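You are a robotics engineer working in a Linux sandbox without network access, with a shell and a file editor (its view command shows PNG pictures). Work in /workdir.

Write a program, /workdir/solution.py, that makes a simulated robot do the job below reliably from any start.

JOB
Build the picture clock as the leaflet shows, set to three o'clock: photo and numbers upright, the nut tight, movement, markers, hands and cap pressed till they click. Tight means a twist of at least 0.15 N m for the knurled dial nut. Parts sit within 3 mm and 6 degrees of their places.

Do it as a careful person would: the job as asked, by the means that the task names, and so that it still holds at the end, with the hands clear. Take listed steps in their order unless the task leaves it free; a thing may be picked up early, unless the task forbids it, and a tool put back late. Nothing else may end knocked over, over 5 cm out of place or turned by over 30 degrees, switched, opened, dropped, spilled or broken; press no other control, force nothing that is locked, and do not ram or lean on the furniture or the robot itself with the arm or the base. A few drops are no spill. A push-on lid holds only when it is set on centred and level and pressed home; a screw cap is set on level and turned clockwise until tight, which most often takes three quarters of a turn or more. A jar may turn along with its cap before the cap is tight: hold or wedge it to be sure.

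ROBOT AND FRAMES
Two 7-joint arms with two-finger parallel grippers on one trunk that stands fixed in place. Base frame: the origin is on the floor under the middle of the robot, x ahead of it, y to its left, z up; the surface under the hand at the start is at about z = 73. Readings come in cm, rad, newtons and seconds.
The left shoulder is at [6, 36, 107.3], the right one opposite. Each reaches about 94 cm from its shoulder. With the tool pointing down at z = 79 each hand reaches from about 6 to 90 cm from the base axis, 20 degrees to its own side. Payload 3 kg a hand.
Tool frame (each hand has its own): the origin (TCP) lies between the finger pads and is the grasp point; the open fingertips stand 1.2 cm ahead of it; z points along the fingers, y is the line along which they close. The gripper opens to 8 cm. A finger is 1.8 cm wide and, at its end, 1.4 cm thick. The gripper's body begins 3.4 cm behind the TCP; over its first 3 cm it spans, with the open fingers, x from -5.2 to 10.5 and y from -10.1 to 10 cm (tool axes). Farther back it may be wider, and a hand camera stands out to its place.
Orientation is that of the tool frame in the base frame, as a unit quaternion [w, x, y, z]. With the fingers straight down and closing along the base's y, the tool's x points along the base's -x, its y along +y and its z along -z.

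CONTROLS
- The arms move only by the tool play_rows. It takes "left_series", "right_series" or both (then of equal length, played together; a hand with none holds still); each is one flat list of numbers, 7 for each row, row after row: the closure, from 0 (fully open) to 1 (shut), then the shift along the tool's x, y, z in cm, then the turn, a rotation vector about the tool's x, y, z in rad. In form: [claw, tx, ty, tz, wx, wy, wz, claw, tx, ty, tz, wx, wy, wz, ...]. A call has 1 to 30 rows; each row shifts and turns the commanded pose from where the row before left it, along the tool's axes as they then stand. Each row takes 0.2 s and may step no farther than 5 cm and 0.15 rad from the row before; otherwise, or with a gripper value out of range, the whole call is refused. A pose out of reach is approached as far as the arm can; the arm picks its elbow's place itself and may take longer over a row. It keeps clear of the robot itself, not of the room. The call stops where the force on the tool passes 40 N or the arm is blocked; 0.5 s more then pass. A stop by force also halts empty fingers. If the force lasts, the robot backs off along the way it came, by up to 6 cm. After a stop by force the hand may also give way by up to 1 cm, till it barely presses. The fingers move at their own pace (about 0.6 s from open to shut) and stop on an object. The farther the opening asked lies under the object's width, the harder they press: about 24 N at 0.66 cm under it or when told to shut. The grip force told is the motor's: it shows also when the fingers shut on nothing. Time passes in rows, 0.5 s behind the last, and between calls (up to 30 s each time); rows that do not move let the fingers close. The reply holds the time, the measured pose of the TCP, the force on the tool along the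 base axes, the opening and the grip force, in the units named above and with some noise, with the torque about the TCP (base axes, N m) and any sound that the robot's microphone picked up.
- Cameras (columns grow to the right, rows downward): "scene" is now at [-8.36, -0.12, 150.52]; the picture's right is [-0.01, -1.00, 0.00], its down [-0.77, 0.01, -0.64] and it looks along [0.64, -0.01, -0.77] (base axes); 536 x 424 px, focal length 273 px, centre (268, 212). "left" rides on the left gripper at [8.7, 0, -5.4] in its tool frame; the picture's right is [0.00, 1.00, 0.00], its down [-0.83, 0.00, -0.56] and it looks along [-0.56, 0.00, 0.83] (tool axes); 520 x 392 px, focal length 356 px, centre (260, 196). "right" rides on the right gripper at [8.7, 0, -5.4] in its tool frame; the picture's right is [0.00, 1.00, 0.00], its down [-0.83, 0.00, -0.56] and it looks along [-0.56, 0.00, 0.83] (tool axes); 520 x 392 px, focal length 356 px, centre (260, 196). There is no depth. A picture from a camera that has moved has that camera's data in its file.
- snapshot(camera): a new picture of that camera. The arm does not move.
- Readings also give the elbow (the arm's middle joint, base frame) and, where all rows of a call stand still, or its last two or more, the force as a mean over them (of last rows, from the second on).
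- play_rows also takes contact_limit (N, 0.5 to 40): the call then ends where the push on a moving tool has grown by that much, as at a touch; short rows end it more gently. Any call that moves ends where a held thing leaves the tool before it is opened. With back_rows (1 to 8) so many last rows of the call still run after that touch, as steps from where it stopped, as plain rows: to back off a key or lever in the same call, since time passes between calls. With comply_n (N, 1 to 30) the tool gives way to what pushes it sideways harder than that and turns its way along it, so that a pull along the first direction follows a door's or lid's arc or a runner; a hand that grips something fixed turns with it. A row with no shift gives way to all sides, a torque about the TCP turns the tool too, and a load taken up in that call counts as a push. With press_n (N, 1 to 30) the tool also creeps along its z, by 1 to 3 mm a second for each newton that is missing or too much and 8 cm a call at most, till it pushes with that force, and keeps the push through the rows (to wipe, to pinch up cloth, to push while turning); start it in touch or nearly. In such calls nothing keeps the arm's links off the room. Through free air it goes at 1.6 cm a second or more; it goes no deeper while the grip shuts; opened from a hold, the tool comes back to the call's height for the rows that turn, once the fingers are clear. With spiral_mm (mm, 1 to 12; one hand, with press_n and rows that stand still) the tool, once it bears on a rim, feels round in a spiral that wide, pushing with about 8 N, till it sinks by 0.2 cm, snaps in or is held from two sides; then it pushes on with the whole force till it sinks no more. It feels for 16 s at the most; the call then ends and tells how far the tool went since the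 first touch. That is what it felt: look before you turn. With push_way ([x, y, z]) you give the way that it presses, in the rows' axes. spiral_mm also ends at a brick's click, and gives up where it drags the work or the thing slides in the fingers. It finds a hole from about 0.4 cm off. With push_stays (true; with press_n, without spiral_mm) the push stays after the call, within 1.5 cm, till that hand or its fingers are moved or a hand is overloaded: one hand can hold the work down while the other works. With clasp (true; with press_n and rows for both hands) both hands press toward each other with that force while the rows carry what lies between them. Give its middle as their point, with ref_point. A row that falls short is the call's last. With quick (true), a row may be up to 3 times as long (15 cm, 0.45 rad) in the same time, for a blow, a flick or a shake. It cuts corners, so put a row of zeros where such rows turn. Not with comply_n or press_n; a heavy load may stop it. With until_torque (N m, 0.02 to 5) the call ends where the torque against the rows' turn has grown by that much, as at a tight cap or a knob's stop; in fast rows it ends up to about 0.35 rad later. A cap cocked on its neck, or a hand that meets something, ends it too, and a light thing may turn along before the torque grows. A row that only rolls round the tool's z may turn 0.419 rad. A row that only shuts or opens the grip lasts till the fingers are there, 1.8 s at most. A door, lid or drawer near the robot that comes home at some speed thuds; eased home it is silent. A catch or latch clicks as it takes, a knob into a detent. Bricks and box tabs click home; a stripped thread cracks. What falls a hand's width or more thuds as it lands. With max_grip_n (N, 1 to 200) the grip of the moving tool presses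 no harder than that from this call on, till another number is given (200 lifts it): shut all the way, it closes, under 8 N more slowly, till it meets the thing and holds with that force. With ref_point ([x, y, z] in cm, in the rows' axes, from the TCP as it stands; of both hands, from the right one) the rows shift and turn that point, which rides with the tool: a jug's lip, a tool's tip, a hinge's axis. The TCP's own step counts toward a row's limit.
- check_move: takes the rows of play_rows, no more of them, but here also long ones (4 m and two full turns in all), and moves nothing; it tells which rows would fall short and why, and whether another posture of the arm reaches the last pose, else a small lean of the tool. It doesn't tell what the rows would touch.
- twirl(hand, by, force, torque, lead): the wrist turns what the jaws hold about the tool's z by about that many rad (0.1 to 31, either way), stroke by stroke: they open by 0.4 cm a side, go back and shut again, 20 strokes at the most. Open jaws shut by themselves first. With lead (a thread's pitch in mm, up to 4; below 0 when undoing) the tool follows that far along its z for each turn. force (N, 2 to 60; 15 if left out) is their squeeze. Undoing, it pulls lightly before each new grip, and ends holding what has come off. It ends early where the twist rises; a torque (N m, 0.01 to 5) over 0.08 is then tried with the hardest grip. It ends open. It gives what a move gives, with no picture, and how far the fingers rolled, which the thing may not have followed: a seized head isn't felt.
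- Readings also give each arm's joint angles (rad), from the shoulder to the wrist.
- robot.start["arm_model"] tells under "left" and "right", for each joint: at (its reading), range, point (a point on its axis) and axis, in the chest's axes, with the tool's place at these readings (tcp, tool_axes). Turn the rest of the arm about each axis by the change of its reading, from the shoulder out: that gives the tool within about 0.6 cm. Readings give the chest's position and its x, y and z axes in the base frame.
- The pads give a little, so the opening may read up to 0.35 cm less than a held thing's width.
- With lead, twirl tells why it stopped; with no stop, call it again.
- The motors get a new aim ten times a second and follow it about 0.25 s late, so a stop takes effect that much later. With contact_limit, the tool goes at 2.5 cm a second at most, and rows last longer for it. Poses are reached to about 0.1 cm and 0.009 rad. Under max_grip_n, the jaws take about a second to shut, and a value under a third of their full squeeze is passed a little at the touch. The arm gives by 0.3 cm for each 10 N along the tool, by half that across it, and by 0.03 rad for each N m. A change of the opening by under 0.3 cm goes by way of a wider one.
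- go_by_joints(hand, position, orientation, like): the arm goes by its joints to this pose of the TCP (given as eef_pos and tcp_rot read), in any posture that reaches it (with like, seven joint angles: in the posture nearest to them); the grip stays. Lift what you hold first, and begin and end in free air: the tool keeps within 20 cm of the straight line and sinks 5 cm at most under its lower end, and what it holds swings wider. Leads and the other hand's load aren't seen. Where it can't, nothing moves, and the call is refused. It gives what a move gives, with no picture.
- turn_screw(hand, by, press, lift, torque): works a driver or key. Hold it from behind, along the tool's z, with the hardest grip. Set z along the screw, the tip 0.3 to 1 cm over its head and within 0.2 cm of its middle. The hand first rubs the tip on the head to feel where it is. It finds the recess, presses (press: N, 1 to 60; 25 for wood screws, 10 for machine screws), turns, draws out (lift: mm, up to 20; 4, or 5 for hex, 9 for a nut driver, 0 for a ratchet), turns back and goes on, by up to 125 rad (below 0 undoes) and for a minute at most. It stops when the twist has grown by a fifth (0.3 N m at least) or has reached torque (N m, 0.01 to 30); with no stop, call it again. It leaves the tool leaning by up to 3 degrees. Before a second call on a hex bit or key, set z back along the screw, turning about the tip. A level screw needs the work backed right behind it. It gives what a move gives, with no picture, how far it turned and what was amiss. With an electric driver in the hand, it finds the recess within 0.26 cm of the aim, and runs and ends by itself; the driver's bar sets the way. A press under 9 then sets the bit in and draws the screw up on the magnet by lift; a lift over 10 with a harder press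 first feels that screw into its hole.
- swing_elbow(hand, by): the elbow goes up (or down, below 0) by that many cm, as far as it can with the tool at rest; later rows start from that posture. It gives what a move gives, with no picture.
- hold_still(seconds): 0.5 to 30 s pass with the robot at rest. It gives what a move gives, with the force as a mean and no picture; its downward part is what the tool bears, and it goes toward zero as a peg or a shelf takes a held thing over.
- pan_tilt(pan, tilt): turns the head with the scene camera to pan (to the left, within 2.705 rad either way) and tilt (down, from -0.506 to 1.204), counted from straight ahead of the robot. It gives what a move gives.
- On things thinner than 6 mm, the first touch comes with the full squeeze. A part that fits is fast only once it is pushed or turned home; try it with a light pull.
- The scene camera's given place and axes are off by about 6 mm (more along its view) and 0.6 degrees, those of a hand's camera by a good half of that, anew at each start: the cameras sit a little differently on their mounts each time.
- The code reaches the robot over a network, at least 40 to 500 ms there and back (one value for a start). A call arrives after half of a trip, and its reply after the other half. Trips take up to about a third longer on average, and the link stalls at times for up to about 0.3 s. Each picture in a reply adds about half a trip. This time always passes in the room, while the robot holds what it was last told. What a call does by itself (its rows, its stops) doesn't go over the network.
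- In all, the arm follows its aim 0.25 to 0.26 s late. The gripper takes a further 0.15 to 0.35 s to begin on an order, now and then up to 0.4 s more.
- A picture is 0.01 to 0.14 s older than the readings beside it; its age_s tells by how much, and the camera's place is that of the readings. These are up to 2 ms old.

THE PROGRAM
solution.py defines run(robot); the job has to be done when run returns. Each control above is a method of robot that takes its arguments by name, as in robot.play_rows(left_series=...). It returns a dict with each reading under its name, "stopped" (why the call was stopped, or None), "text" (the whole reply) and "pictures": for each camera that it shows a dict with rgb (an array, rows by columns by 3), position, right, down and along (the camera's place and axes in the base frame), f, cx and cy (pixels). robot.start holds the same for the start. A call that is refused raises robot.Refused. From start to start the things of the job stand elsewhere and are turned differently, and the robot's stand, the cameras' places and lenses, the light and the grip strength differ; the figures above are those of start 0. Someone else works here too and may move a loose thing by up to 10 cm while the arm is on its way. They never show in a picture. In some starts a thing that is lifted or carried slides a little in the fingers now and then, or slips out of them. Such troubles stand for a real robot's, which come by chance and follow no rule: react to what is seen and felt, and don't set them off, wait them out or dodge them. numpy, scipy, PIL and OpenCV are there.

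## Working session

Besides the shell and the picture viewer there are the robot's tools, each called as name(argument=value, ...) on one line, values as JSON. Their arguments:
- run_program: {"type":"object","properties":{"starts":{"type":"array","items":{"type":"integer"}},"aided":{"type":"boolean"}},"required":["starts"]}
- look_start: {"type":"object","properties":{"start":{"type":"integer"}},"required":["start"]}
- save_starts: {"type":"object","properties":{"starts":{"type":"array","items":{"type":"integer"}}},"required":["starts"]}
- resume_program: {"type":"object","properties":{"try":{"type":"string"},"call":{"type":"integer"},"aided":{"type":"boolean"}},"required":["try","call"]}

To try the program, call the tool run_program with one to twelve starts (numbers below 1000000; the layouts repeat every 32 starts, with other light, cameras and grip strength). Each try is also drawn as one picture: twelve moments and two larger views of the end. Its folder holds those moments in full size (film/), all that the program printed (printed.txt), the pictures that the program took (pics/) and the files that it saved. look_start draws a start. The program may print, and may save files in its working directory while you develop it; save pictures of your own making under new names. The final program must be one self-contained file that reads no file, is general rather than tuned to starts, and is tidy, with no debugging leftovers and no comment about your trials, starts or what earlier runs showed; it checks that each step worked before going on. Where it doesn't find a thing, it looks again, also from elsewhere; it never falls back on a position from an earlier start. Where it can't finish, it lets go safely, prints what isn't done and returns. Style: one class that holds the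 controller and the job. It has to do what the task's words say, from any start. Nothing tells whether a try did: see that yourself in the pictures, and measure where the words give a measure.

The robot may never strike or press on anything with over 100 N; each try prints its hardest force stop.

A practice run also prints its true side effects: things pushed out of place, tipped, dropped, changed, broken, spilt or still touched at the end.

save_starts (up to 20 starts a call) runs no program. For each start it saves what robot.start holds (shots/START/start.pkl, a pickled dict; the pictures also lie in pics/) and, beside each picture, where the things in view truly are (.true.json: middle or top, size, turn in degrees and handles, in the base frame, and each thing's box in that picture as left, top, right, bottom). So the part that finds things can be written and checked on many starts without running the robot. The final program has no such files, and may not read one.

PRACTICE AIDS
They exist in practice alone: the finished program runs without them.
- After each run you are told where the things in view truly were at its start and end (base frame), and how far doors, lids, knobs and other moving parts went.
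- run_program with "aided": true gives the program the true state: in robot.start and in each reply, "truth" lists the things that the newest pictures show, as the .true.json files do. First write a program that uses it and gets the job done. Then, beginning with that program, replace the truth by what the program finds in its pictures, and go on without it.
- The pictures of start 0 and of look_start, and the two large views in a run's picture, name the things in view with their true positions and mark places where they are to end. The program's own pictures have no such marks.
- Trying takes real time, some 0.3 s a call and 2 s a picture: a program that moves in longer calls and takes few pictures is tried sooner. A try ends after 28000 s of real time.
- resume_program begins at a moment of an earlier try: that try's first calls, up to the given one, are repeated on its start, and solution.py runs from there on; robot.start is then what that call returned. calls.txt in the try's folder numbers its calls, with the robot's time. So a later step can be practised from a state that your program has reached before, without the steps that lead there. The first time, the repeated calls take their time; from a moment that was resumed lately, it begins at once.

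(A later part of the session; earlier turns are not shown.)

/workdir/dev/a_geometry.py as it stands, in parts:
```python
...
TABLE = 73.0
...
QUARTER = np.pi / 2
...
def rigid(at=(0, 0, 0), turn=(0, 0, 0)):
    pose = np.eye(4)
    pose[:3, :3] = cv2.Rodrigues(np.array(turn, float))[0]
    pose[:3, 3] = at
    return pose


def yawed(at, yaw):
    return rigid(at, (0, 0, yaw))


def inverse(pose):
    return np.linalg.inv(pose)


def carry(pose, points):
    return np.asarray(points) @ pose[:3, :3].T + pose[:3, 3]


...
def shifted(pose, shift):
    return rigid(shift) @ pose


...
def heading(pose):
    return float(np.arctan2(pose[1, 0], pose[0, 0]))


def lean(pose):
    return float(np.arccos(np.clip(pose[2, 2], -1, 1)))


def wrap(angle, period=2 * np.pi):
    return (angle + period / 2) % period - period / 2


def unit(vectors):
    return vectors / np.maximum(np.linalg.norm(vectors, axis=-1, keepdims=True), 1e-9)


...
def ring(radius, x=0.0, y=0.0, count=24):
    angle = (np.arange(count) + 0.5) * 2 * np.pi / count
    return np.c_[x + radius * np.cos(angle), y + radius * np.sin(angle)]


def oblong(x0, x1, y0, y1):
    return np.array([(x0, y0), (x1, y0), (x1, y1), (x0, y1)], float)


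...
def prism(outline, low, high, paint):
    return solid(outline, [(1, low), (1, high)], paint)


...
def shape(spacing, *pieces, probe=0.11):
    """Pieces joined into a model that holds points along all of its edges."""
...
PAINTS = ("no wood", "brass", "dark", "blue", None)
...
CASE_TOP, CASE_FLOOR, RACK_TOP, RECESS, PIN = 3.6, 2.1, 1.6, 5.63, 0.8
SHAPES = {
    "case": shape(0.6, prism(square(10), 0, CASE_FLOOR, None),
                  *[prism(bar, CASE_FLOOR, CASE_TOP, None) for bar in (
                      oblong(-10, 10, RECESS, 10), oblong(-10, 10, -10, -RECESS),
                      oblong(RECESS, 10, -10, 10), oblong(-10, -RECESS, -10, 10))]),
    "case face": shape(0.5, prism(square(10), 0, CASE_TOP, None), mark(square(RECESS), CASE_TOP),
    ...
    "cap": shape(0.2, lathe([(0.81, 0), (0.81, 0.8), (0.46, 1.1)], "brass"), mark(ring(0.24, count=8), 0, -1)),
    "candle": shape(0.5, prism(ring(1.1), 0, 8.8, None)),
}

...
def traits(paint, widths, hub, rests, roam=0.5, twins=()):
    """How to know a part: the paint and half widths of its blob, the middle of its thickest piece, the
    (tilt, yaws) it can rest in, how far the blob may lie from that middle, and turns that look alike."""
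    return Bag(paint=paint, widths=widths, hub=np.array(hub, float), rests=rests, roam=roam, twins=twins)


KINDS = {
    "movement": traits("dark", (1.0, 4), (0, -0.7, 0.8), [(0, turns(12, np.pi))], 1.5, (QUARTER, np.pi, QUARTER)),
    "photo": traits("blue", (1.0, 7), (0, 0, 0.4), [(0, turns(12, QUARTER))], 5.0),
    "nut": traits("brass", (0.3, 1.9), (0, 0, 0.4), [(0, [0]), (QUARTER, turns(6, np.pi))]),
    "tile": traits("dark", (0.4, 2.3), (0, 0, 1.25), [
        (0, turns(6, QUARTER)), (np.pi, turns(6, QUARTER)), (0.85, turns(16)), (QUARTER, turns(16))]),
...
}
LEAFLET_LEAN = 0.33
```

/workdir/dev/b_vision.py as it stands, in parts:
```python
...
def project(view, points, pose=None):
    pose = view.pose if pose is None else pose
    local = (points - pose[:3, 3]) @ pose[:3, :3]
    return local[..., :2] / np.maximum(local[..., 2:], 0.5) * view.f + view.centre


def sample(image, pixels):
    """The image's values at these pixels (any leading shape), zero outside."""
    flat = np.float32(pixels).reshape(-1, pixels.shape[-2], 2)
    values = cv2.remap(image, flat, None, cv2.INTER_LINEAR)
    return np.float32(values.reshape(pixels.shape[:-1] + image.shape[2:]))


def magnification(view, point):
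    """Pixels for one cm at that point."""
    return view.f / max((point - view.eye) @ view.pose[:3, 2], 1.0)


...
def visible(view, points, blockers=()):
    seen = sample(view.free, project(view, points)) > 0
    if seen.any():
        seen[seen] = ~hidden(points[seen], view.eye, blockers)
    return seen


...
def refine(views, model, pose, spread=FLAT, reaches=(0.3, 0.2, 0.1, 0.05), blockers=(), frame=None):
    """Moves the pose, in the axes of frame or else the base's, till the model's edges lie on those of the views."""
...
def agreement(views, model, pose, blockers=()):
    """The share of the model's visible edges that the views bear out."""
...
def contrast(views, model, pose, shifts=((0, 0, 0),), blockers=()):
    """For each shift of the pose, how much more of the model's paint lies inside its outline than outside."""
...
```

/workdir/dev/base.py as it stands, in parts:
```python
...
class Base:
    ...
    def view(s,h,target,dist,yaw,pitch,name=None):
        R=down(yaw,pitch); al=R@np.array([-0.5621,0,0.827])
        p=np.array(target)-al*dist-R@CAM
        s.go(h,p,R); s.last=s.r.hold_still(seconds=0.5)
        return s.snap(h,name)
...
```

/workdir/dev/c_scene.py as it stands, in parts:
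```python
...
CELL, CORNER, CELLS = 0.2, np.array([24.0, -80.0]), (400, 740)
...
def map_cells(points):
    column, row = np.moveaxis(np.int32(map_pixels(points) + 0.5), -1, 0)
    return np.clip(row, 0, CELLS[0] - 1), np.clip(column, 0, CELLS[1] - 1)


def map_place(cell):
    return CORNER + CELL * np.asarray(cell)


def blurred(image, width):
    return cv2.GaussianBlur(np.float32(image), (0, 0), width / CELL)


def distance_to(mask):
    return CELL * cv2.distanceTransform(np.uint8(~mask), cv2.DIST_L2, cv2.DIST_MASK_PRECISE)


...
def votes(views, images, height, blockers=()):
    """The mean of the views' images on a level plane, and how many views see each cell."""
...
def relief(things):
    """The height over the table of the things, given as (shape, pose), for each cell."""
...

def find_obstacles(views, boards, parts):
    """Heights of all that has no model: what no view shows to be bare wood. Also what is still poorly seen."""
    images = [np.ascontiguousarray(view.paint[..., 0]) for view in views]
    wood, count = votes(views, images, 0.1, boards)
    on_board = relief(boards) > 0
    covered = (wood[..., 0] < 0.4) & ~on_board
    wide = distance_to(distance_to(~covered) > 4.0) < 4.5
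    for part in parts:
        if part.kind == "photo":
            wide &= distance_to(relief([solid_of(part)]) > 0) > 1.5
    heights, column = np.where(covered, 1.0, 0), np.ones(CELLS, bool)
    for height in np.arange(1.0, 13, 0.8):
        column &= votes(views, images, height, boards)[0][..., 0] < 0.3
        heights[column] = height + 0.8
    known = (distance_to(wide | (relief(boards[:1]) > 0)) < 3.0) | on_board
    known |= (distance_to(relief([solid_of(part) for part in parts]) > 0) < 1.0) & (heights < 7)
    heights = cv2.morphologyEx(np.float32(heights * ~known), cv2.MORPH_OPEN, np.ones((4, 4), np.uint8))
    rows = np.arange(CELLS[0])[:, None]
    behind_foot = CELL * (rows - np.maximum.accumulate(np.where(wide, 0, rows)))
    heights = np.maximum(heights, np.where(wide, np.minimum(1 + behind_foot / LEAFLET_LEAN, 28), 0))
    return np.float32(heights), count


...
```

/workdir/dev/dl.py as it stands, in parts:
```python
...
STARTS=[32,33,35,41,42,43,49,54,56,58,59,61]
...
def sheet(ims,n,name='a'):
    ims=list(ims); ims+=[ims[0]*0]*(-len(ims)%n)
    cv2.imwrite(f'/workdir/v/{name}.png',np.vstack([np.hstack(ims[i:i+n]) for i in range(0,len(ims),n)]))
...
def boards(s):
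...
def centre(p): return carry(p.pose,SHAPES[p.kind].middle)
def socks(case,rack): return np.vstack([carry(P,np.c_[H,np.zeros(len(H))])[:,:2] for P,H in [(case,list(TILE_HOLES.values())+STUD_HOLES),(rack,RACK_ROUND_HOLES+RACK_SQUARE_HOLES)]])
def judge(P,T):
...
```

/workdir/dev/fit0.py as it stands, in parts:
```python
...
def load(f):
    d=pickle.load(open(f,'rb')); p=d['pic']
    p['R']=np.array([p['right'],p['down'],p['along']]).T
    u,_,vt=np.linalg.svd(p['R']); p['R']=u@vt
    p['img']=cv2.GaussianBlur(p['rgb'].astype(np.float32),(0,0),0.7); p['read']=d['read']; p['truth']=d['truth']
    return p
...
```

View /workdir/v/a.png

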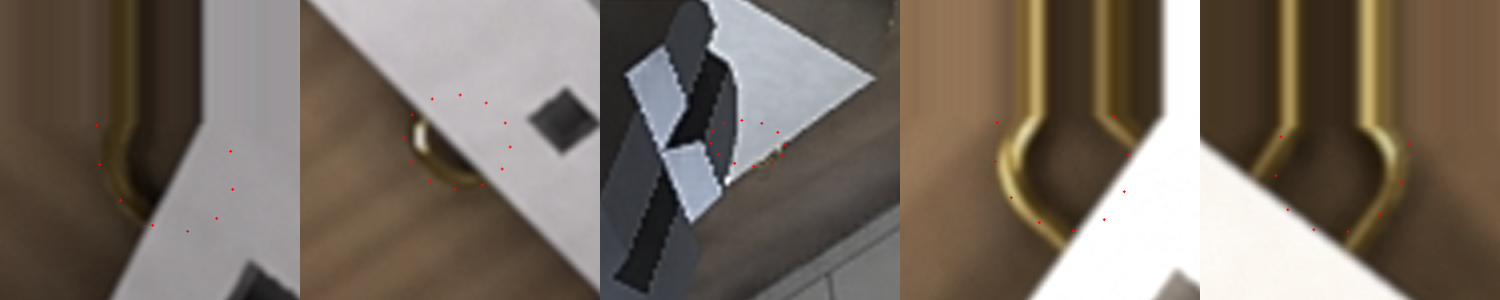

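```bash
cd /workdir; python3 - <<'E'
s=open('dev/a_geometry.py').read()
s=s.replace('''    "candle": shape(0.5, prism(ring(1.1), 0, 8.8, None)),
''','''    "hanger": shape(0.5, prism(oblong(-1.5, 1.5, 10, 12.7), 0, 0.6, None)),
''')
open('dev/a_geometry.py','w').write(s)
s=open('dev/c_scene.py').read()
a=s.index('def find_obstacles'); 
s=s[:a]+'''def find_walls(views, boards):
    """The cells that walls and leaflets cover: wide areas without bare wood, other than the photo."""
    shares, count = votes(views, [view.paint for view in views], 0.1, boards)
    covered = (shares[..., 0] > 0.6) & (relief(boards) == 0)
    cores, total = ndimage.label(distance_to(~covered) > 3.0)
    areas = ndimage.sum_labels(cores > 0, cores, range(total + 1)) * CELL ** 2
    wide = (areas > 45)[cores]
    return covered & (distance_to(wide) < 4.5), count


def find_obstacles(views, boards, parts, walls):
    """Heights of all that has no model: columns through which no view shows bare wood."""
    images = [np.ascontiguousarray(view.paint[..., 0]) for view in views]
    heights, column = np.zeros(CELLS, np.float32), np.ones(CELLS, bool)
    for height in np.arange(0.2, 13, 1.0):
        shares, count = votes(views, images, height, boards)
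        column &= (shares[..., 0] > 0.65) | (count == 0) & (height > 1)
        heights[column] = height + 1.0
    known = (distance_to(walls | (relief(boards[:1]) > 0)) < 3.0) | (relief(boards) > 0)
    known |= (distance_to(relief([solid_of(part) for part in parts]) > 0) < 1.0) & (heights < 7)
    heights = cv2.morphologyEx(np.float32(heights * ~known), cv2.MORPH_OPEN, np.ones((7, 7), np.uint8))
    rows = np.arange(CELLS[0])[:, None]
    behind_foot = CELL * (rows - np.maximum.accumulate(np.where(walls, 0, rows)))
    return np.float32(np.maximum(heights, walls * np.minimum(1 + behind_foot / LEAFLET_LEAN, 28)))


# ---------------------------------------------------------------- loose parts

def solid_of(part):
    return SHAPES[part.kind], part.pose


def hub_of(part):
    return carry(part.pose, KINDS[part.kind].hub)


def resting(kind, tilt, yaw, place, floor):
    """The pose of a part that lies on the floor with its hub over the place."""
    pose = rigid(turn=(0, 0, yaw)) @ rigid(turn=(0, tilt, 0))
    pose[:2, 3] = place[:2] - carry(pose, KINDS[kind].hub)[:2]
    pose[2, 3] = floor - carry(pose, SHAPES[kind].corners)[:, 2].min()
    return pose


def find_spots(views, floors, blockers):
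    """Blobs of the parts' paints, as (paint, place, half width), on floors of the given heights."""
    best = np.zeros(CELLS + (4,), np.float32)
    for floor in np.unique(floors):
        near = (distance_to(floors == floor) < 0.6)[..., None]
        for height in (0.4, 1.25):
            best = np.maximum(best, near * votes(views, [view.paint for view in views], floor + height, blockers)[0])
    spots = []
    for paint in ("blue", "dark", "brass"):
        blob = ndimage.binary_fill_holes(blurred(best[..., PAINTS.index(paint)], 0.15) > 0.35)
        depth = blurred(distance_to(~blob), 0.2)
        peaks = np.argwhere((depth > 0.3) & (depth == cv2.dilate(depth, np.ones((7, 7), np.uint8))))
        left = np.ones(CELLS, np.uint8)
        for cell in sorted(map(tuple, peaks.tolist()), key=lambda cell: -depth[cell]):
            if left[cell]:
                spots.append((paint, map_place(cell), float(depth[cell])))
                cv2.circle(left, cell[::-1], round(1.8 * depth[cell] / CELL), 0, -1)
    return sorted(spots, key=lambda spot: -spot[2])


def best_views(views, point, blockers, most):
    """The views that show this point largest."""
    probes = point + np.c_[ring(0.8, count=4), np.zeros(4)]
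    shown = [view for view in views if visible(view, probes, blockers).sum() > 1]
    return sorted(shown, key=lambda view: -magnification(view, point))[:most]


def merit(views, kind, pose, blockers=()):
    model = SHAPES[kind]
    return (agreement(views, model, pose, blockers) + contrast(views, model, pose, blockers=blockers)[0]) / 2


def guesses(views, spot, floor, in_socket):
    """For each part and way of lying that could give the blob: (contrast, kind, pose)."""
    paint, place, width = spot
    for kind, known in KINDS.items():
        if known.paint == paint and known.widths[0] < width < known.widths[1]:
            steps = np.linspace(-known.roam, known.roam, 7 if known.roam < 1 else 17)
            shifts = np.array(list(product(steps, steps, [0])))
            ways = [(tilt, yaws, floor) for tilt, yaws in known.rests]
            if in_socket and kind in ("tile", "stud"):
                ways.append((*known.rests[0], floor - PIN))
            for tilt, yaws, level in ways:
                poses = [resting(kind, tilt, yaw, place, level) for yaw in yaws]
                scores = np.array([contrast(views, SHAPES[kind], pose, shifts) for pose in poses])
                turn, shift = np.unravel_index(scores.argmax(), scores.shape)
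                yield scores.max(), kind, shifted(poses[turn], shifts[shift])


def identify(views, spot, floor, in_socket, blockers):
    """The part that explains a blob best, or None."""
    views = best_views(views, np.r_[spot[1], floor + 1.0], blockers, 6)
    parts = []
    for score, kind, pose in sorted(guesses(views[:3], spot, floor, in_socket), key=lambda guess: -guess[0])[:5]:
        if score > 0.2:
            model, hub = SHAPES[kind], rigid(KINDS[kind].hub)
            pose = refine(views, model, pose, reaches=(0.5, 0.3, 0.2, 0.1, 0.05)[KINDS[kind].roam < 1:], blockers=blockers)
            for turn in KINDS[kind].twins:
                twin = refine(views, model, pose @ hub @ yawed((0, 0, 0), turn) @ inverse(hub), blockers=blockers)
                pose = max(pose, twin, key=lambda one: agreement(views, model, one, blockers))
            parts.append(Bag(kind=kind, pose=pose, merit=merit(views, kind, pose, blockers), views=len(views)))
    parts.sort(key=lambda part: -part.merit)
    if parts: parts[0].rivals = [(p.kind, round(np.degrees(lean(p.pose))), round(p.merit, 2)) for p in parts[1:3]]
    return parts[0] if parts else None


def find_parts(views, boards, sockets, wanted, known=()):
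    """The loose parts that the views show in the wanted cells, other than the known things."""
    floors, parts = relief(boards), []
    wanted = wanted & (relief(known) == 0)
    for paint, place, width in find_spots(views, floors, boards):
        cell = map_cells(place)
        in_socket = np.linalg.norm(sockets - place, axis=1).min() < 0.9
        if wanted[cell] and not (in_socket and paint == "dark" and width < 0.8):
            part = identify(views, (paint, place, width), TABLE + floors[cell], in_socket, boards)
            if part and part.merit > 0.3:
                part.width = width
                parts.append(part)
                wanted &= distance_to(relief([solid_of(part)]) > 0) > 0.4
            else: print('     spot', paint, place, round(width, 2), part and round(part.merit, 2))
    return parts
'''
open('dev/c_scene.py','w').write(s)
E
cat > dev/q6.py <<'E'
exec(open('/workdir/dev/dl.py').read())
np.set_printoptions(legacy='1.25')
for s in list(map(int,sys.argv[1:])) or STARTS:
    V,T,cams,case,rack=boards(s); t0=time.time(); B=[(SHAPES['case'],case),(SHAPES['rack'],rack)]
    W,c=find_walls(V,B)
    P=find_parts(V,B,socks(case,rack),distance_to(W)>.8,[(SHAPES['hanger'],case)]); print(s,round(time.time()-t0),flush=True); judge(P,T)
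    pickle.dump(P,open(f'/workdir/v/p{s}.pkl','wb'))
E
(timeout 280 python3 dev/q6.py 58 42 > v/o1.txt 2>&1 & timeout 280 python3 dev/q6.py 43 49 > v/o2.txt 2>&1; wait); cat v/o1.txt v/o2.txt | cut -c1-260
```

```text
     spot brass [57.  49.6] 2.4 None
     spot brass [66.  32.6] 2.31 None
     spot dark [ 67.8 -79.2] 2.02 0.22
     spot brass [57.  24.6] 1.69 0.17
     spot dark [ 69.2 -20.4] 1.13 0.26
     spot dark [ 84.8 -77.8] 0.88 None
     spot dark [ 69.4 -17.6] 0.81 0.27
     spot dark [ 73.4 -23.8] 0.76 0.29
     spot dark [ 73.2 -14.2] 0.63 0.25
     spot dark [ 73.4 -17.4] 0.53 None
     spot dark [ 73.4 -19.2] 0.51 None
     spot dark [ 58.2 -22.6] 0.45 None
     spot dark [ 58.4 -26.8] 0.44 None
     spot dark [ 68.4 -15.4] 0.43 None
     spot dark [73.6 39.8] 0.38 None
     spot dark [ 57.8 -16.4] 0.32 None
     spot dark [ 57.8 -15.6] 0.32 None
     spot dark [ 57.8 -14.8] 0.32 None
     spot dark [ 58.  -20.2] 0.32 None
     spot dark [ 58.  -19.4] 0.32 None
     spot dark [ 58.  -18.6] 0.32 None
     spot dark [ 57.8 -11. ] 0.32 None
     spot dark [ 75.2 -29.4] 0.32 None
     spot dark [75.8 -8.6] 0.31 None
     spot dark [63.2 -9. ] 0.3 None
58 26
   BAD nut [66.1, -61.1, 73.4] 0 -> stud 63 0.85 0 0.41 3 [('nut', 90, 0.41), ('cap', 180, 0.38)]
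   BAD stud [77.9, 4.9, 73.8] 180 -> cap 0 0.05 0 0.54 6 [('cap', 180, 0.52), ('cap', 90, 0.49)]
   extra [('nut', 0, 57, 66, 0.35), ('tile', 90, 25, -49, 0.38)]
   good 16 [0.5  0.51 0.55 0.55] err 0.17
     spot brass [61.  57.6] 2.5 None
     spot dark [103.8 -30.2] 1.84 None
     spot brass [52.4 50. ] 1.64 None
     spot dark [103.8  14.8] 1.58 None
     spot dark [103.8  64.8] 1.51 0.3
     spot dark [63.4  7.8] 1.38 None
     spot dark [62.2 10.2] 0.98 0.21
     spot dark [ 38.6 -53.8] 0.76 0.26
     spot dark [ 51.  -53.6] 0.71 0.24
     spot dark [ 44.4 -53.6] 0.68 0.27
     spot dark [ 34.8 -53.6] 0.68 0.27
     spot dark [69.8 64.2] 0.68 None
     spot dark [ 32.2 -53.6] 0.65 None
     spot dark [ 46.2 -53.6] 0.65 0.27
     spot dark [67.8  2.4] 0.65 0.22
     spot dark [67.8  4.6] 0.51 0.16
     spot dark [67.8  5.8] 0.51 0.18
     spot dark [67.8  7. ] 0.51 None
     spot dark [67.8  8.2] 0.51 None
     spot dark [61.4 64.4] 0.47 None
     spot dark [103.8  20.4] 0.46 None
     spot dark [82.4 65.6] 0.46 None
     spot dark [103.8 -34.8] 0.45 None
     spot dark [103.8  67.8] 0.45 None
     spot dark [103.8  26.8] 0.45 None
     spot dark [103.8 -48.6] 0.45 None
     spot dark [103.8  29.2] 0.43 None
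     spot dark [63.   3.6] 0.43 None
     spot dark [102.6  20. ] 0.4 None
     spot dark [103.8 -45.6] 0.4 None
     spot dark [103.8  28.2] 0.37 None
     spot dark [59.8 17.4] 0.32 None
     spot dark [61.  17.4] 0.3 None
42 27
   BAD stud [54.2, 18.4, 73.8] 180 -> cap 180 0.06 0 0.49 6 [('cap', 0, 0.48), ('cap', 90, 0.42)]
   extra [('tile', 49, 68, 11, 0.33)]
   good 17 [0.5  0.53 0.55 0.56] err 0.14
     spot dark [70.2 59.2] 4.93 None
     spot dark [70.2 47.2] 4.91 None
     spot brass [57.  44.6] 2.43 None
     spot brass [66.  27.6] 2.39 None
     spot dark [ 72.8 -28.8] 1.46 0.26
     spot dark [ 70.2 -30.8] 0.8 None
     spot dark [ 73.6 -34.4] 0.8 0.23
     spot dark [ 73.6 -25.2] 0.77 0.29
     spot dark [ 70.2 -27. ] 0.68 0.2
     spot dark [74. 35.] 0.67 None
     spot dark [ 78.6 -34.6] 0.59 0.23
     spot dark [ 78.6 -37. ] 0.51 0.22
     spot dark [ 78.4 -39.4] 0.49 None
     spot dark [54.4 28. ] 0.35 None
     spot dark [55.2 25.8] 0.32 None
     spot dark [ 58.2 -29.8] 0.32 None
     spot dark [ 58.2 -29. ] 0.32 None
     spot dark [ 58.2 -28.2] 0.32 None
     spot dark [ 58.4 -27.6] 0.32 None
     spot dark [ 58.2 -24.8] 0.32 None
     spot dark [ 58.2 -38.2] 0.31 None
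43 25
   BAD photo [51.1, -63.8, 73.7] 0 -> photo 0 0.3 -4 0.62 1 []
   BAD movement [73.7, -58.1, 76.1] 0 -> nut 90 1.22 13 0.41 1 [('cap', 90, 0.36), ('stud', 90, 0.36)]
   BAD stud [67.9, -11.8, 73.8] 180 -> cap 0 0.23 0 0.51 6 [('cap', 180, 0.44), ('cap', 90, 0.43)]
   extra [('tile', 90, 74, -56, 0.37), ('nut', 0, 57, 20, 0.3), ('nut', 0, 57, 61, 0.34), ('tile', 0, 25, -48, 0.3)]
   good 15 [0.48 0.5  0.5  0.5 ] err 0.2
     spot dark [65.2 66.6] 4.71 None
     spot brass [52.  64.4] 2.37 None
     spot brass [61.  47.6] 2.34 None
     spot dark [ 71. -64.] 2.25 0.23
     spot dark [ 71.  -74.4] 1.91 None
     spot dark [103.8  56.2] 1.89 0.21
     spot dark [103.8  37.8] 1.85 None
     spot dark [103.8  41.4] 1.85 None
     spot dark [103.8  59.8] 1.85 None
     spot dark [103.8  32.2] 1.85 None
     spot dark [103.8  28.4] 1.65 None
     spot brass [52.4 40.2] 1.61 None
     spot dark [103.8 -20. ] 1.54 0.23
     spot dark [ 52.6 -74. ] 1.28 None
     spot dark [ 85.2 -63.4] 1.2 None
     spot dark [64.6 -2.8] 1.11 None
     spot dark [ 94.4 -63.6] 1.1 None
     spot dark [ 63.6 -63.2] 1.05 None
     spot dark [ 90.2 -63.4] 0.91 None
     spot dark [ 72. -80.] 0.85 None
     spot dark [ 79.6 -63.4] 0.67 None
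     spot dark [63.4 -5.8] 0.63 None
     spot dark [ 44.2 -63.6] 0.59 None
     spot dark [68.6  2.8] 0.55 0.23
     spot dark [103.8 -26.4] 0.45 None
     spot dark [68.8 -2.4] 0.45 None
     spot dark [68.8 -1.4] 0.45 None
     spot dark [68.8 -0.4] 0.45 None
     spot dark [68.8  0.6] 0.45 None
     spot dark [103.8 -34.8] 0.45 None
     spot dark [102.6 -26.2] 0.45 None
     spot dark [102.4  49.6] 0.39 None
     spot dark [63.8  1.6] 0.32 None
     spot dark [59.   8.2] 0.32 None
     spot dark [59.6  8.4] 0.32 None
     spot dark [60.2  8.2] 0.32 None
     spot dark [ 53.2 -10.2] 0.32 None
     spot dark [53.2 -9.4] 0.32 None
     spot dark [53.2 -8.6] 0.32 None
     spot dark [53.2 -7.8] 0.32 None
     spot dark [53.2 -7. ] 0.32 None
     spot dark [53.2 -6.2] 0.32 None
     spot dark [53.2 -5.4] 0.32 None
     spot dark [53.2 -4.6] 0.32 None
     spot dark [53.2 -3.8] 0.32 None
     spot dark [53.2 -3. ] 0.32 None
     spot dark [53.2 -2.2] 0.32 None
     spot dark [53.2 -1.4] 0.32 None
     spot dark [53.2 -0.6] 0.32 None
     spot dark [53.4  0. ] 0.32 None
     spot dark [102.4 -50.2] 0.31 None
     spot dark [103.8 -45.6] 0.31 None
     spot dark [103.8 -44.4] 0.31 None
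     spot dark [102.6 -43.8] 0.3 None
49 30
   extra [('minute', 0, 104, -31, 0.38), ('tile', 49, 68, -7, 0.3), ('minute', 0, 104, -51, 0.37), ('minute', 0, 104, 53, 0.35)]
   good 18 [0.45 0.52 0.52 0.55] err 0.12
```

```bash
cd /workdir; cat > dev/q8.py <<'E'
exec(open('/workdir/dev/dl.py').read())
ims=[]
for s in [58,42,43]:
    V,T,cams,case,rack=boards(s); B=[(SHAPES['case'],case),(SHAPES['rack'],rack)]
    for t in [t for t in T if 'stud' in t['name'] and t['tilt']>90][:1]+[t for t in T if 'center cap' in t['name']]:
        p=np.array(t['centre'])
        vs=best_views(V,p,B,6)
        for v in vs:
            ims.append(cv2.resize(cv2.getRectSubPix(v.rgb[...,::-1].copy(),(36,36),tuple(map(float,project(v,p)))),(144,144),interpolation=cv2.INTER_CUBIC))
        ims+=[ims[0]*0]*(6-len(vs))
sheet(ims,12)
E
timeout 200 python3 dev/q8.py; ls runs/005_start0 runs/015_start0
```

```text
runs/005_start0:
calls.txt
cap0.pkl
cap0.png
cap1.pkl
cap1.png
cap2.pkl
cap2.png
case0.pkl
case0.png
case1.pkl
case1.png
case2.pkl
case2.png
case3.pkl
case3.png
case4.pkl
case4.png
film.png
hour0.pkl
hour0.png
hour1.pkl
hour1.png
hour2.pkl
hour2.png
min0.pkl
min0.png
min1.pkl
min1.png
min2.pkl
min2.png
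mov0.pkl
mov0.png
mov1.pkl
mov1.png
mov2.pkl
mov2.png
nut0.pkl
nut0.png
nut1.pkl
nut1.png
nut2.pkl
nut2.png
pho0.pkl
pho0.png
pho1.pkl
pho1.png
pho2.pkl
pho2.png
printed.txt
rack0.pkl
rack0.png
rack1.pkl
rack1.png
solution.py
stud0.pkl
stud0.png
stud1.pkl
stud1.png
stud2.pkl
stud2.png
tile0.pkl
tile0.png
tile1.pkl
tile1.png
tile2.pkl
tile2.png

runs/015_start0:
calls.txt
cap0.pkl
cap0.png
cap1.pkl
cap1.png
cap2.pkl
cap2.png
film.png
hour hand0.pkl
hour hand0.png
hour hand1.pkl
hour hand1.png
hour hand2.pkl
hour hand2.png
minute0.pkl
minute0.png
minute1.pkl
minute1.png
minute2.pkl
minute2.png
printed.txt
six0.pkl
six0.png
six1.pkl
six1.png
six2.pkl
six2.png
solution.py
stud0.pkl
stud0.png
stud1.pkl
stud1.png
stud2.pkl
stud2.png
```

View /workdir/v/a.png

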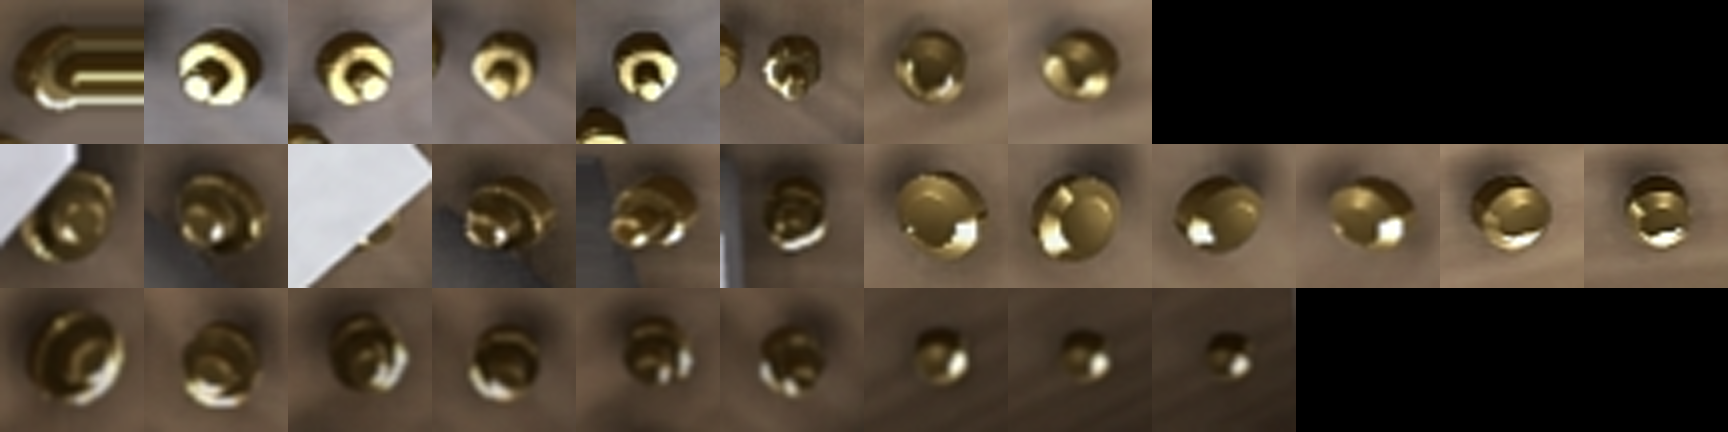

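```bash
cd /workdir; python3 - <<'E'
s=open('dev/c_scene.py').read()
s=s.replace('''            else: print('     spot', paint, place, round(width, 2), part and round(part.merit, 2))
''','')
s=s.replace("part.merit > 0.3:","part.merit > 0.36:")
s=s.replace('''    return covered & (distance_to(wide) < 4.5), count
''','''    wide[-10:] = True
    return cv2.morphologyEx(np.uint8(covered & (distance_to(wide) < 4.5)), cv2.MORPH_OPEN, np.ones((7, 7))) > 0, count
''')
open('dev/c_scene.py','w').write(s)
s=open('dev/a_geometry.py').read()
s=s.replace('"tile": traits("dark", (0.4, 2.3)','"tile": traits("dark", (0.5, 2.3)')
open('dev/a_geometry.py','w').write(s)
E
sed -i 's/distance_to(W)>.8/(distance_to(W)>1.2)\&(relief(B[:1])==0)/' dev/q6.py
(timeout 500 python3 dev/q6.py 32 33 35 41 42 43 > v/o1.txt 2>&1 & timeout 500 python3 dev/q6.py 49 54 56 58 59 61 > v/o2.txt 2>&1; wait); cat v/o1.txt v/o2.txt | cut -c1-220
cat > dev/q8.py <<'E'
exec(open('/workdir/dev/dl.py').read())
ims=[]
g=np.linspace(-1.3,1.3,80); G=np.dstack([*np.meshgrid(g,-g),np.full((80,80),1.7)])
for s in [32,33,35,41,58,59]:
    V,T,cams,case,rack=boards(s); B=[(SHAPES['case'],case),(SHAPES['rack'],rack)]
    P=pickle.load(open(f'/workdir/v/p{s}.pkl','rb'))
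    for n in ('nine','six','three','twelve'):
        t=[t for t in T if n in t['name']][0]; p=min(P,key=lambda p:np.hypot(*(centre(p)[:2]-t['centre'][:2])))
        k=round(wrap(np.radians(t['yaw'])-heading(p.pose))/QUARTER); pose=p.pose@yawed((0,0,0),k*QUARTER)
        vs=best_views(V,hub_of(p),B,3)
        for v in vs: ims.append(np.uint8(sample(v.rgb,project(v,carry(pose,G))))[...,::-1])
        ims+=[ims[0]*0]*(3-len(vs))
sheet(ims,12)
E
timeout 70 python3 dev/q8.py
```

```text
32 31
   extra [('minute', 0, 104, 41, 0.39), ('minute', 0, 104, 27, 0.37)]
   good 18 [0.44 0.48 0.5  0.51] err 0.16
33 20
   MISS stud [71.1, 28.2, 73.8] 0
   BAD stud [71.5, 26.6, 73.8] 180 -> cap 180 0.06 0 0.46 6 [('stud', 63, 0.4), ('stud', 0, 0.37)]
   extra [('minute', 0, 89, 62, 0.39)]
   good 16 [0.41 0.47 0.52 0.53] err 0.11
35 19
   BAD stud [61.8, -6.1, 73.8] 180 -> cap 0 0.15 0 0.55 6 [('cap', 180, 0.48), ('stud', 63, 0.47)]
   MISS cap [50.9, -58.7, 73.6] 0
   extra []
   good 16 [0.53 0.58 0.58 0.59] err 0.2
41 15
   extra []
   good 18 [0.48 0.51 0.56 0.57] err 0.11
42 18
   BAD stud [54.2, 18.4, 73.8] 180 -> cap 180 0.06 0 0.49 6 [('cap', 0, 0.48), ('cap', 90, 0.42)]
   extra []
   good 17 [0.5  0.53 0.55 0.56] err 0.14
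43 19
   BAD photo [51.1, -63.8, 73.7] 0 -> photo 0 0.3 -4 0.62 1 []
   BAD movement [73.7, -58.1, 76.1] 0 -> nut 90 1.22 13 0.41 1 [('cap', 90, 0.36), ('stud', 90, 0.36)]
   BAD stud [67.9, -11.8, 73.8] 180 -> cap 0 0.23 0 0.51 6 [('cap', 180, 0.44), ('cap', 90, 0.43)]
   extra [('tile', 90, 74, -56, 0.37)]
   good 15 [0.48 0.5  0.5  0.5 ] err 0.2
49 29
   extra [('minute', 0, 104, -31, 0.38), ('minute', 0, 104, -51, 0.37)]
   good 18 [0.45 0.52 0.52 0.55] err 0.12
54 25
   BAD stud [70.0, 13.3, 73.8] 180 -> cap 0 0.05 0 0.62 6 [('cap', 180, 0.58), ('cap', 90, 0.51)]
   extra []
   good 17 [0.5  0.56 0.57 0.58] err 0.1
56 22
   extra []
   good 18 [0.55 0.57 0.58 0.59] err 0.12
58 14
   BAD nut [66.1, -61.1, 73.4] 0 -> stud 63 0.85 0 0.41 3 [('nut', 90, 0.41), ('cap', 180, 0.38)]
   BAD stud [77.9, 4.9, 73.8] 180 -> cap 0 0.05 0 0.54 6 [('cap', 180, 0.52), ('cap', 90, 0.49)]
   extra [('tile', 90, 25, -49, 0.38)]
   good 16 [0.5  0.51 0.55 0.55] err 0.17
59 17
   extra []
   good 18 [0.55 0.56 0.58 0.59] err 0.09
61 24
   BAD stud [49.5, 32.8, 73.8] 180 -> cap 180 0.1 0 0.64 5 [('stud', 180, 0.64), ('cap', 0, 0.6)]
   extra []
   good 17 [0.56 0.57 0.58 0.62] err 0.07
```

View /workdir/v/a.png

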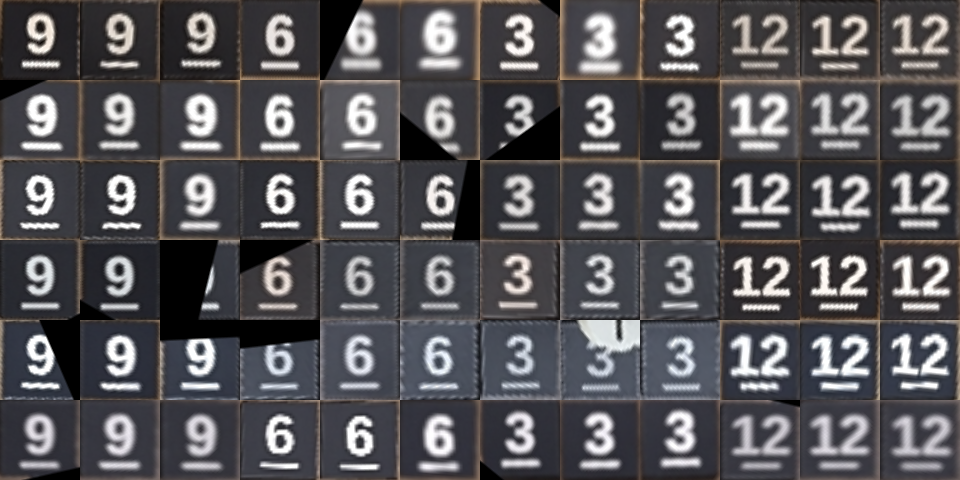

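```bash
cd /workdir; python3 - <<'E'
s=open('dev/c_scene.py').read()
a=s.index('def find_spots'); b=s.index('def best_views')
s=s[:a]+'''def find_blobs(views, floors, blockers):
    """For each paint, the cells that it covers on floors of the given heights."""
    best = np.zeros(CELLS + (4,), np.float32)
    for floor in np.unique(floors):
        near = (distance_to(floors == floor) < 0.6)[..., None]
        for height in (0.4, 1.25):
            best = np.maximum(best, near * votes(views, [view.paint for view in views], floor + height, blockers)[0])
    return {paint: ndimage.binary_fill_holes(blurred(best[..., PAINTS.index(paint)], 0.15) > 0.35)
            for paint in ("blue", "dark", "brass")}


'''+s[b:]
a=s.index('def find_parts')
s=s[:a]+'''def find_parts(views, boards, sockets, wanted, known):
    """The loose parts that the views show in the wanted cells, other than the known things."""
    floors, parts = relief(boards), []
    for paint, blob in find_blobs(views, floors, boards).items():
        untried = np.uint8(wanted)
        while True:
            taken = distance_to(relief(known + [solid_of(part) for part in parts]) > 0) < 0.3
            depth = blurred(distance_to(taken | ~blob), 0.2) * untried
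            cell = np.unravel_index(depth.argmax(), CELLS)
            place, width = map_place(cell), float(depth[cell])
            if width < (0.3 if paint == "brass" else 0.5):
                break
            cv2.circle(untried, (int(cell[1]), int(cell[0])), round(1.5 * width / CELL), 0, -1)
            in_socket = np.linalg.norm(sockets - place, axis=1).min() < 0.9
            if not (in_socket and paint == "dark" and width < 0.8):
                part = identify(views, (paint, place, width), TABLE + floors[cell], in_socket, boards)
                if part and part.merit > 0.36 and not taken[map_cells(hub_of(part))]:
                    parts.append(part)
    return parts


def face_print(views, pose, half, height, blockers=()):
    """What the views show on a square of the part's upper face, its +y at the top; None if they don't show it."""
    steps = np.linspace(-half, half, 33)
    points = carry(pose, np.dstack([*np.meshgrid(steps, -steps), np.full((33, 33), height)]))
    patches = [sample(view.rgb, project(view, points)) for view in best_views(views, points[16, 16], blockers, 4)
               if unit(view.eye - points[16, 16]) @ pose[:3, 2] > 0.45
               and visible(view, points[::8, ::8].reshape(-1, 3), blockers).all()]
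    return np.median(patches[:3], 0) if patches else None


def numeral(number):
    """The look of a tile's underlined number, with a margin for shifts."""
    image = np.zeros((39 * 4, 39 * 4), np.uint8)
    for stroke in NUMERALS[number] + [[(-0.52, -0.85), (0.52, -0.85)]]:
        cv2.polylines(image, [np.int32(np.multiply(stroke, (58, -58)) + 78)], False, 255, 13, cv2.LINE_AA)
    return cv2.GaussianBlur(np.float32(cv2.resize(image, (39, 39), interpolation=cv2.INTER_AREA)), (0, 0), 0.9)


def read_tile(views, part, blockers):
    """Sets the tile's number and turns its pose so that the number is upright in it."""
    patch = face_print(views, part.pose, 1.1, 1.7, blockers)
    if patch is not None:
        ranks = sorted((cv2.matchTemplate(numeral(number), np.rot90(patch.mean(2), -k).copy(), cv2.TM_CCOEFF_NORMED).max(), number, k)
                       for number in NUMERALS for k in range(4))
        part.ranks = ranks[-2:]
        if ranks[-1][0] > 0.65:
            part.number, part.pose = ranks[-1][1], part.pose @ yawed((0, 0, 0), ranks[-1][2] * QUARTER)


def read_photo(views, part, blockers):
    """Turns the photo's pose so that the dark lake lies at its -y."""
    patch = face_print(views, part.pose, 4.4, 0.4, blockers)
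    if patch is not None:
        red = np.log(patch[..., 0] + 8)
        part.ranks = [np.rot90(red, -k)[:10].mean() - np.rot90(red, -k)[-10:].mean() for k in range(4)]
        turn = max(range(4), key=lambda k: np.rot90(red, -k)[:10].mean() - np.rot90(red, -k)[-10:].mean())
        part.number, part.pose = 0, part.pose @ yawed((0, 0, 0), turn * QUARTER)
'''
s=s.replace("wide[-10:] = True","wide[-25:] = True")
open('dev/c_scene.py','w').write(s)
s=open('dev/a_geometry.py').read()
s=s.replace('LEAFLET_LEAN = 0.33','''SIX = [(0.3, 0.62), (0.05, 0.72), (-0.22, 0.56), (-0.34, 0.12), (-0.26, -0.28), (0, -0.44), (0.26, -0.32),
       (0.35, -0.04), (0.24, 0.2), (0, 0.27), (-0.3, 0.08)]
NUMERALS = {
    6: [SIX],
    9: [[(-x, 0.28 - y) for x, y in SIX]],
    3: [[(-0.32, 0.52), (0, 0.72), (0.3, 0.55), (0.26, 0.26), (-0.05, 0.15), (0.28, 0.04), (0.34, -0.22), (0, -0.44), (-0.34, -0.24)]],
    12: [[(-0.78, 0.5), (-0.46, 0.72), (-0.46, -0.44)], [(-0.78, -0.44), (-0.16, -0.44)],
         [(0.18, 0.5), (0.48, 0.72), (0.78, 0.52), (0.68, 0.2), (0.18, -0.3), (0.18, -0.44), (0.8, -0.44)]],
}
LEAFLET_LEAN = 0.33''')
open('dev/a_geometry.py','w').write(s)
E
sed -i 's/(distance_to(W)>1.2)&/(distance_to(W)>1.2)\&(np.arange(400)<375)[:,None]\&/' dev/q6.py
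cat > dev/q8.py <<'E'
exec(open('/workdir/dev/dl.py').read())
np.set_printoptions(legacy='1.25')
avg={}
for s in STARTS:
    V,T,cams,case,rack=boards(s); B=[(SHAPES['case'],case),(SHAPES['rack'],rack)]
    P=pickle.load(open(f'/workdir/v/p{s}.pkl','rb')); o=[]
    for n,num in (('nine',9),('six',6),('three',3),('twelve',12),('photo',0)):
        t=[t for t in T if n in t['name']][0]; p=min(P,key=lambda p:np.hypot(*(centre(p)[:2]-t['centre'][:2])))
        p.number=None; p.ranks=None; (read_tile if num else read_photo)(V,p,B)
        ok=p.number==num and abs(wrap(np.radians(t['yaw'])-heading(p.pose)))<.2
        o.append(('' if ok else f'BAD(tilt {t["tilt"]},{p.number}) ')+(str(np.round([r[0] for r in p.ranks],2) if num else np.round(np.sort(p.ranks)[2:],2)) if p.ranks else '-'))
        if ok and num: a=face_print(V,p.pose,1.1,1.7,B).mean(2); avg.setdefault(num,[]).append((a-a.min())/np.ptp(a))
    print(s,*o)
sheet([cv2.resize(np.uint8(255*np.mean(avg[n],0)),(198,198),interpolation=cv2.INTER_CUBIC) for n in avg]+[cv2.resize(np.uint8(numeral(n)[3:-3,3:-3]),(198,198),interpolation=cv2.INTER_CUBIC) for n in avg],4)
E
(timeout 200 python3 dev/q6.py 32 33 49 > v/o1.txt 2>&1;  cat v/o1.txt | cut -c1-200); timeout 200 python3 dev/q8.py
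```

```text
32 24
   extra []
   good 18 [0.44 0.48 0.5  0.51] err 0.16
33 20
   BAD stud [71.5, 26.6, 73.8] 180 -> cap 180 0.06 0 0.46 6 [('stud', 63, 0.4), ('stud', 0, 0.37)]
   extra [('minute', 0, 89, 62, 0.39), ('minute', 0, 89, 63, 0.4), ('minute', 0, 89, 65, 0.4)]
   good 17 [0.41 0.47 0.5  0.52] err 0.11
49 24
   extra []
   good 18 [0.45 0.52 0.52 0.55] err 0.12
32 [0.86 0.94] [0.9  0.96] [0.87 0.98] [0.42 0.92] [0.03 0.61]
33 [0.89 0.96] [0.88 0.96] [0.88 0.98] [0.49 0.95] [0.02 0.62]
35 [0.86 0.94] [0.81 0.94] [0.86 0.97] [0.45 0.94] [0.08 0.6 ]
41 [0.86 0.95] [0.83 0.94] [0.82 0.93] [0.43 0.92] [0.01 0.72]
42 [0.88 0.96] [0.87 0.98] [0.84 0.94] [0.4  0.89] [0.32 0.74]
43 [0.89 0.96] [0.86 0.96] [0.81 0.91] [0.43 0.93] BAD(tilt 0,None) -
49 [0.88 0.95] [0.87 0.97] BAD(tilt 48,None) - [0.47 0.94] BAD(tilt 0,None) -
54 [0.87 0.95] [0.78 0.86] [0.85 0.95] [0.42 0.91] [0.01 0.61]
56 [0.84 0.93] [0.81 0.92] [0.82 0.94] [0.41 0.92] [0.06 0.65]
58 [0.87 0.96] [0.84 0.93] [0.82 0.92] [0.45 0.93] [0.07 0.65]
59 [0.89 0.97] [0.84 0.94] [0.89 0.98] [0.48 0.93] [0.11 0.67]
61 [0.87 0.95] [0.8  0.91] BAD(tilt 180,None) - [0.38 0.87] [0.07 0.64]
```

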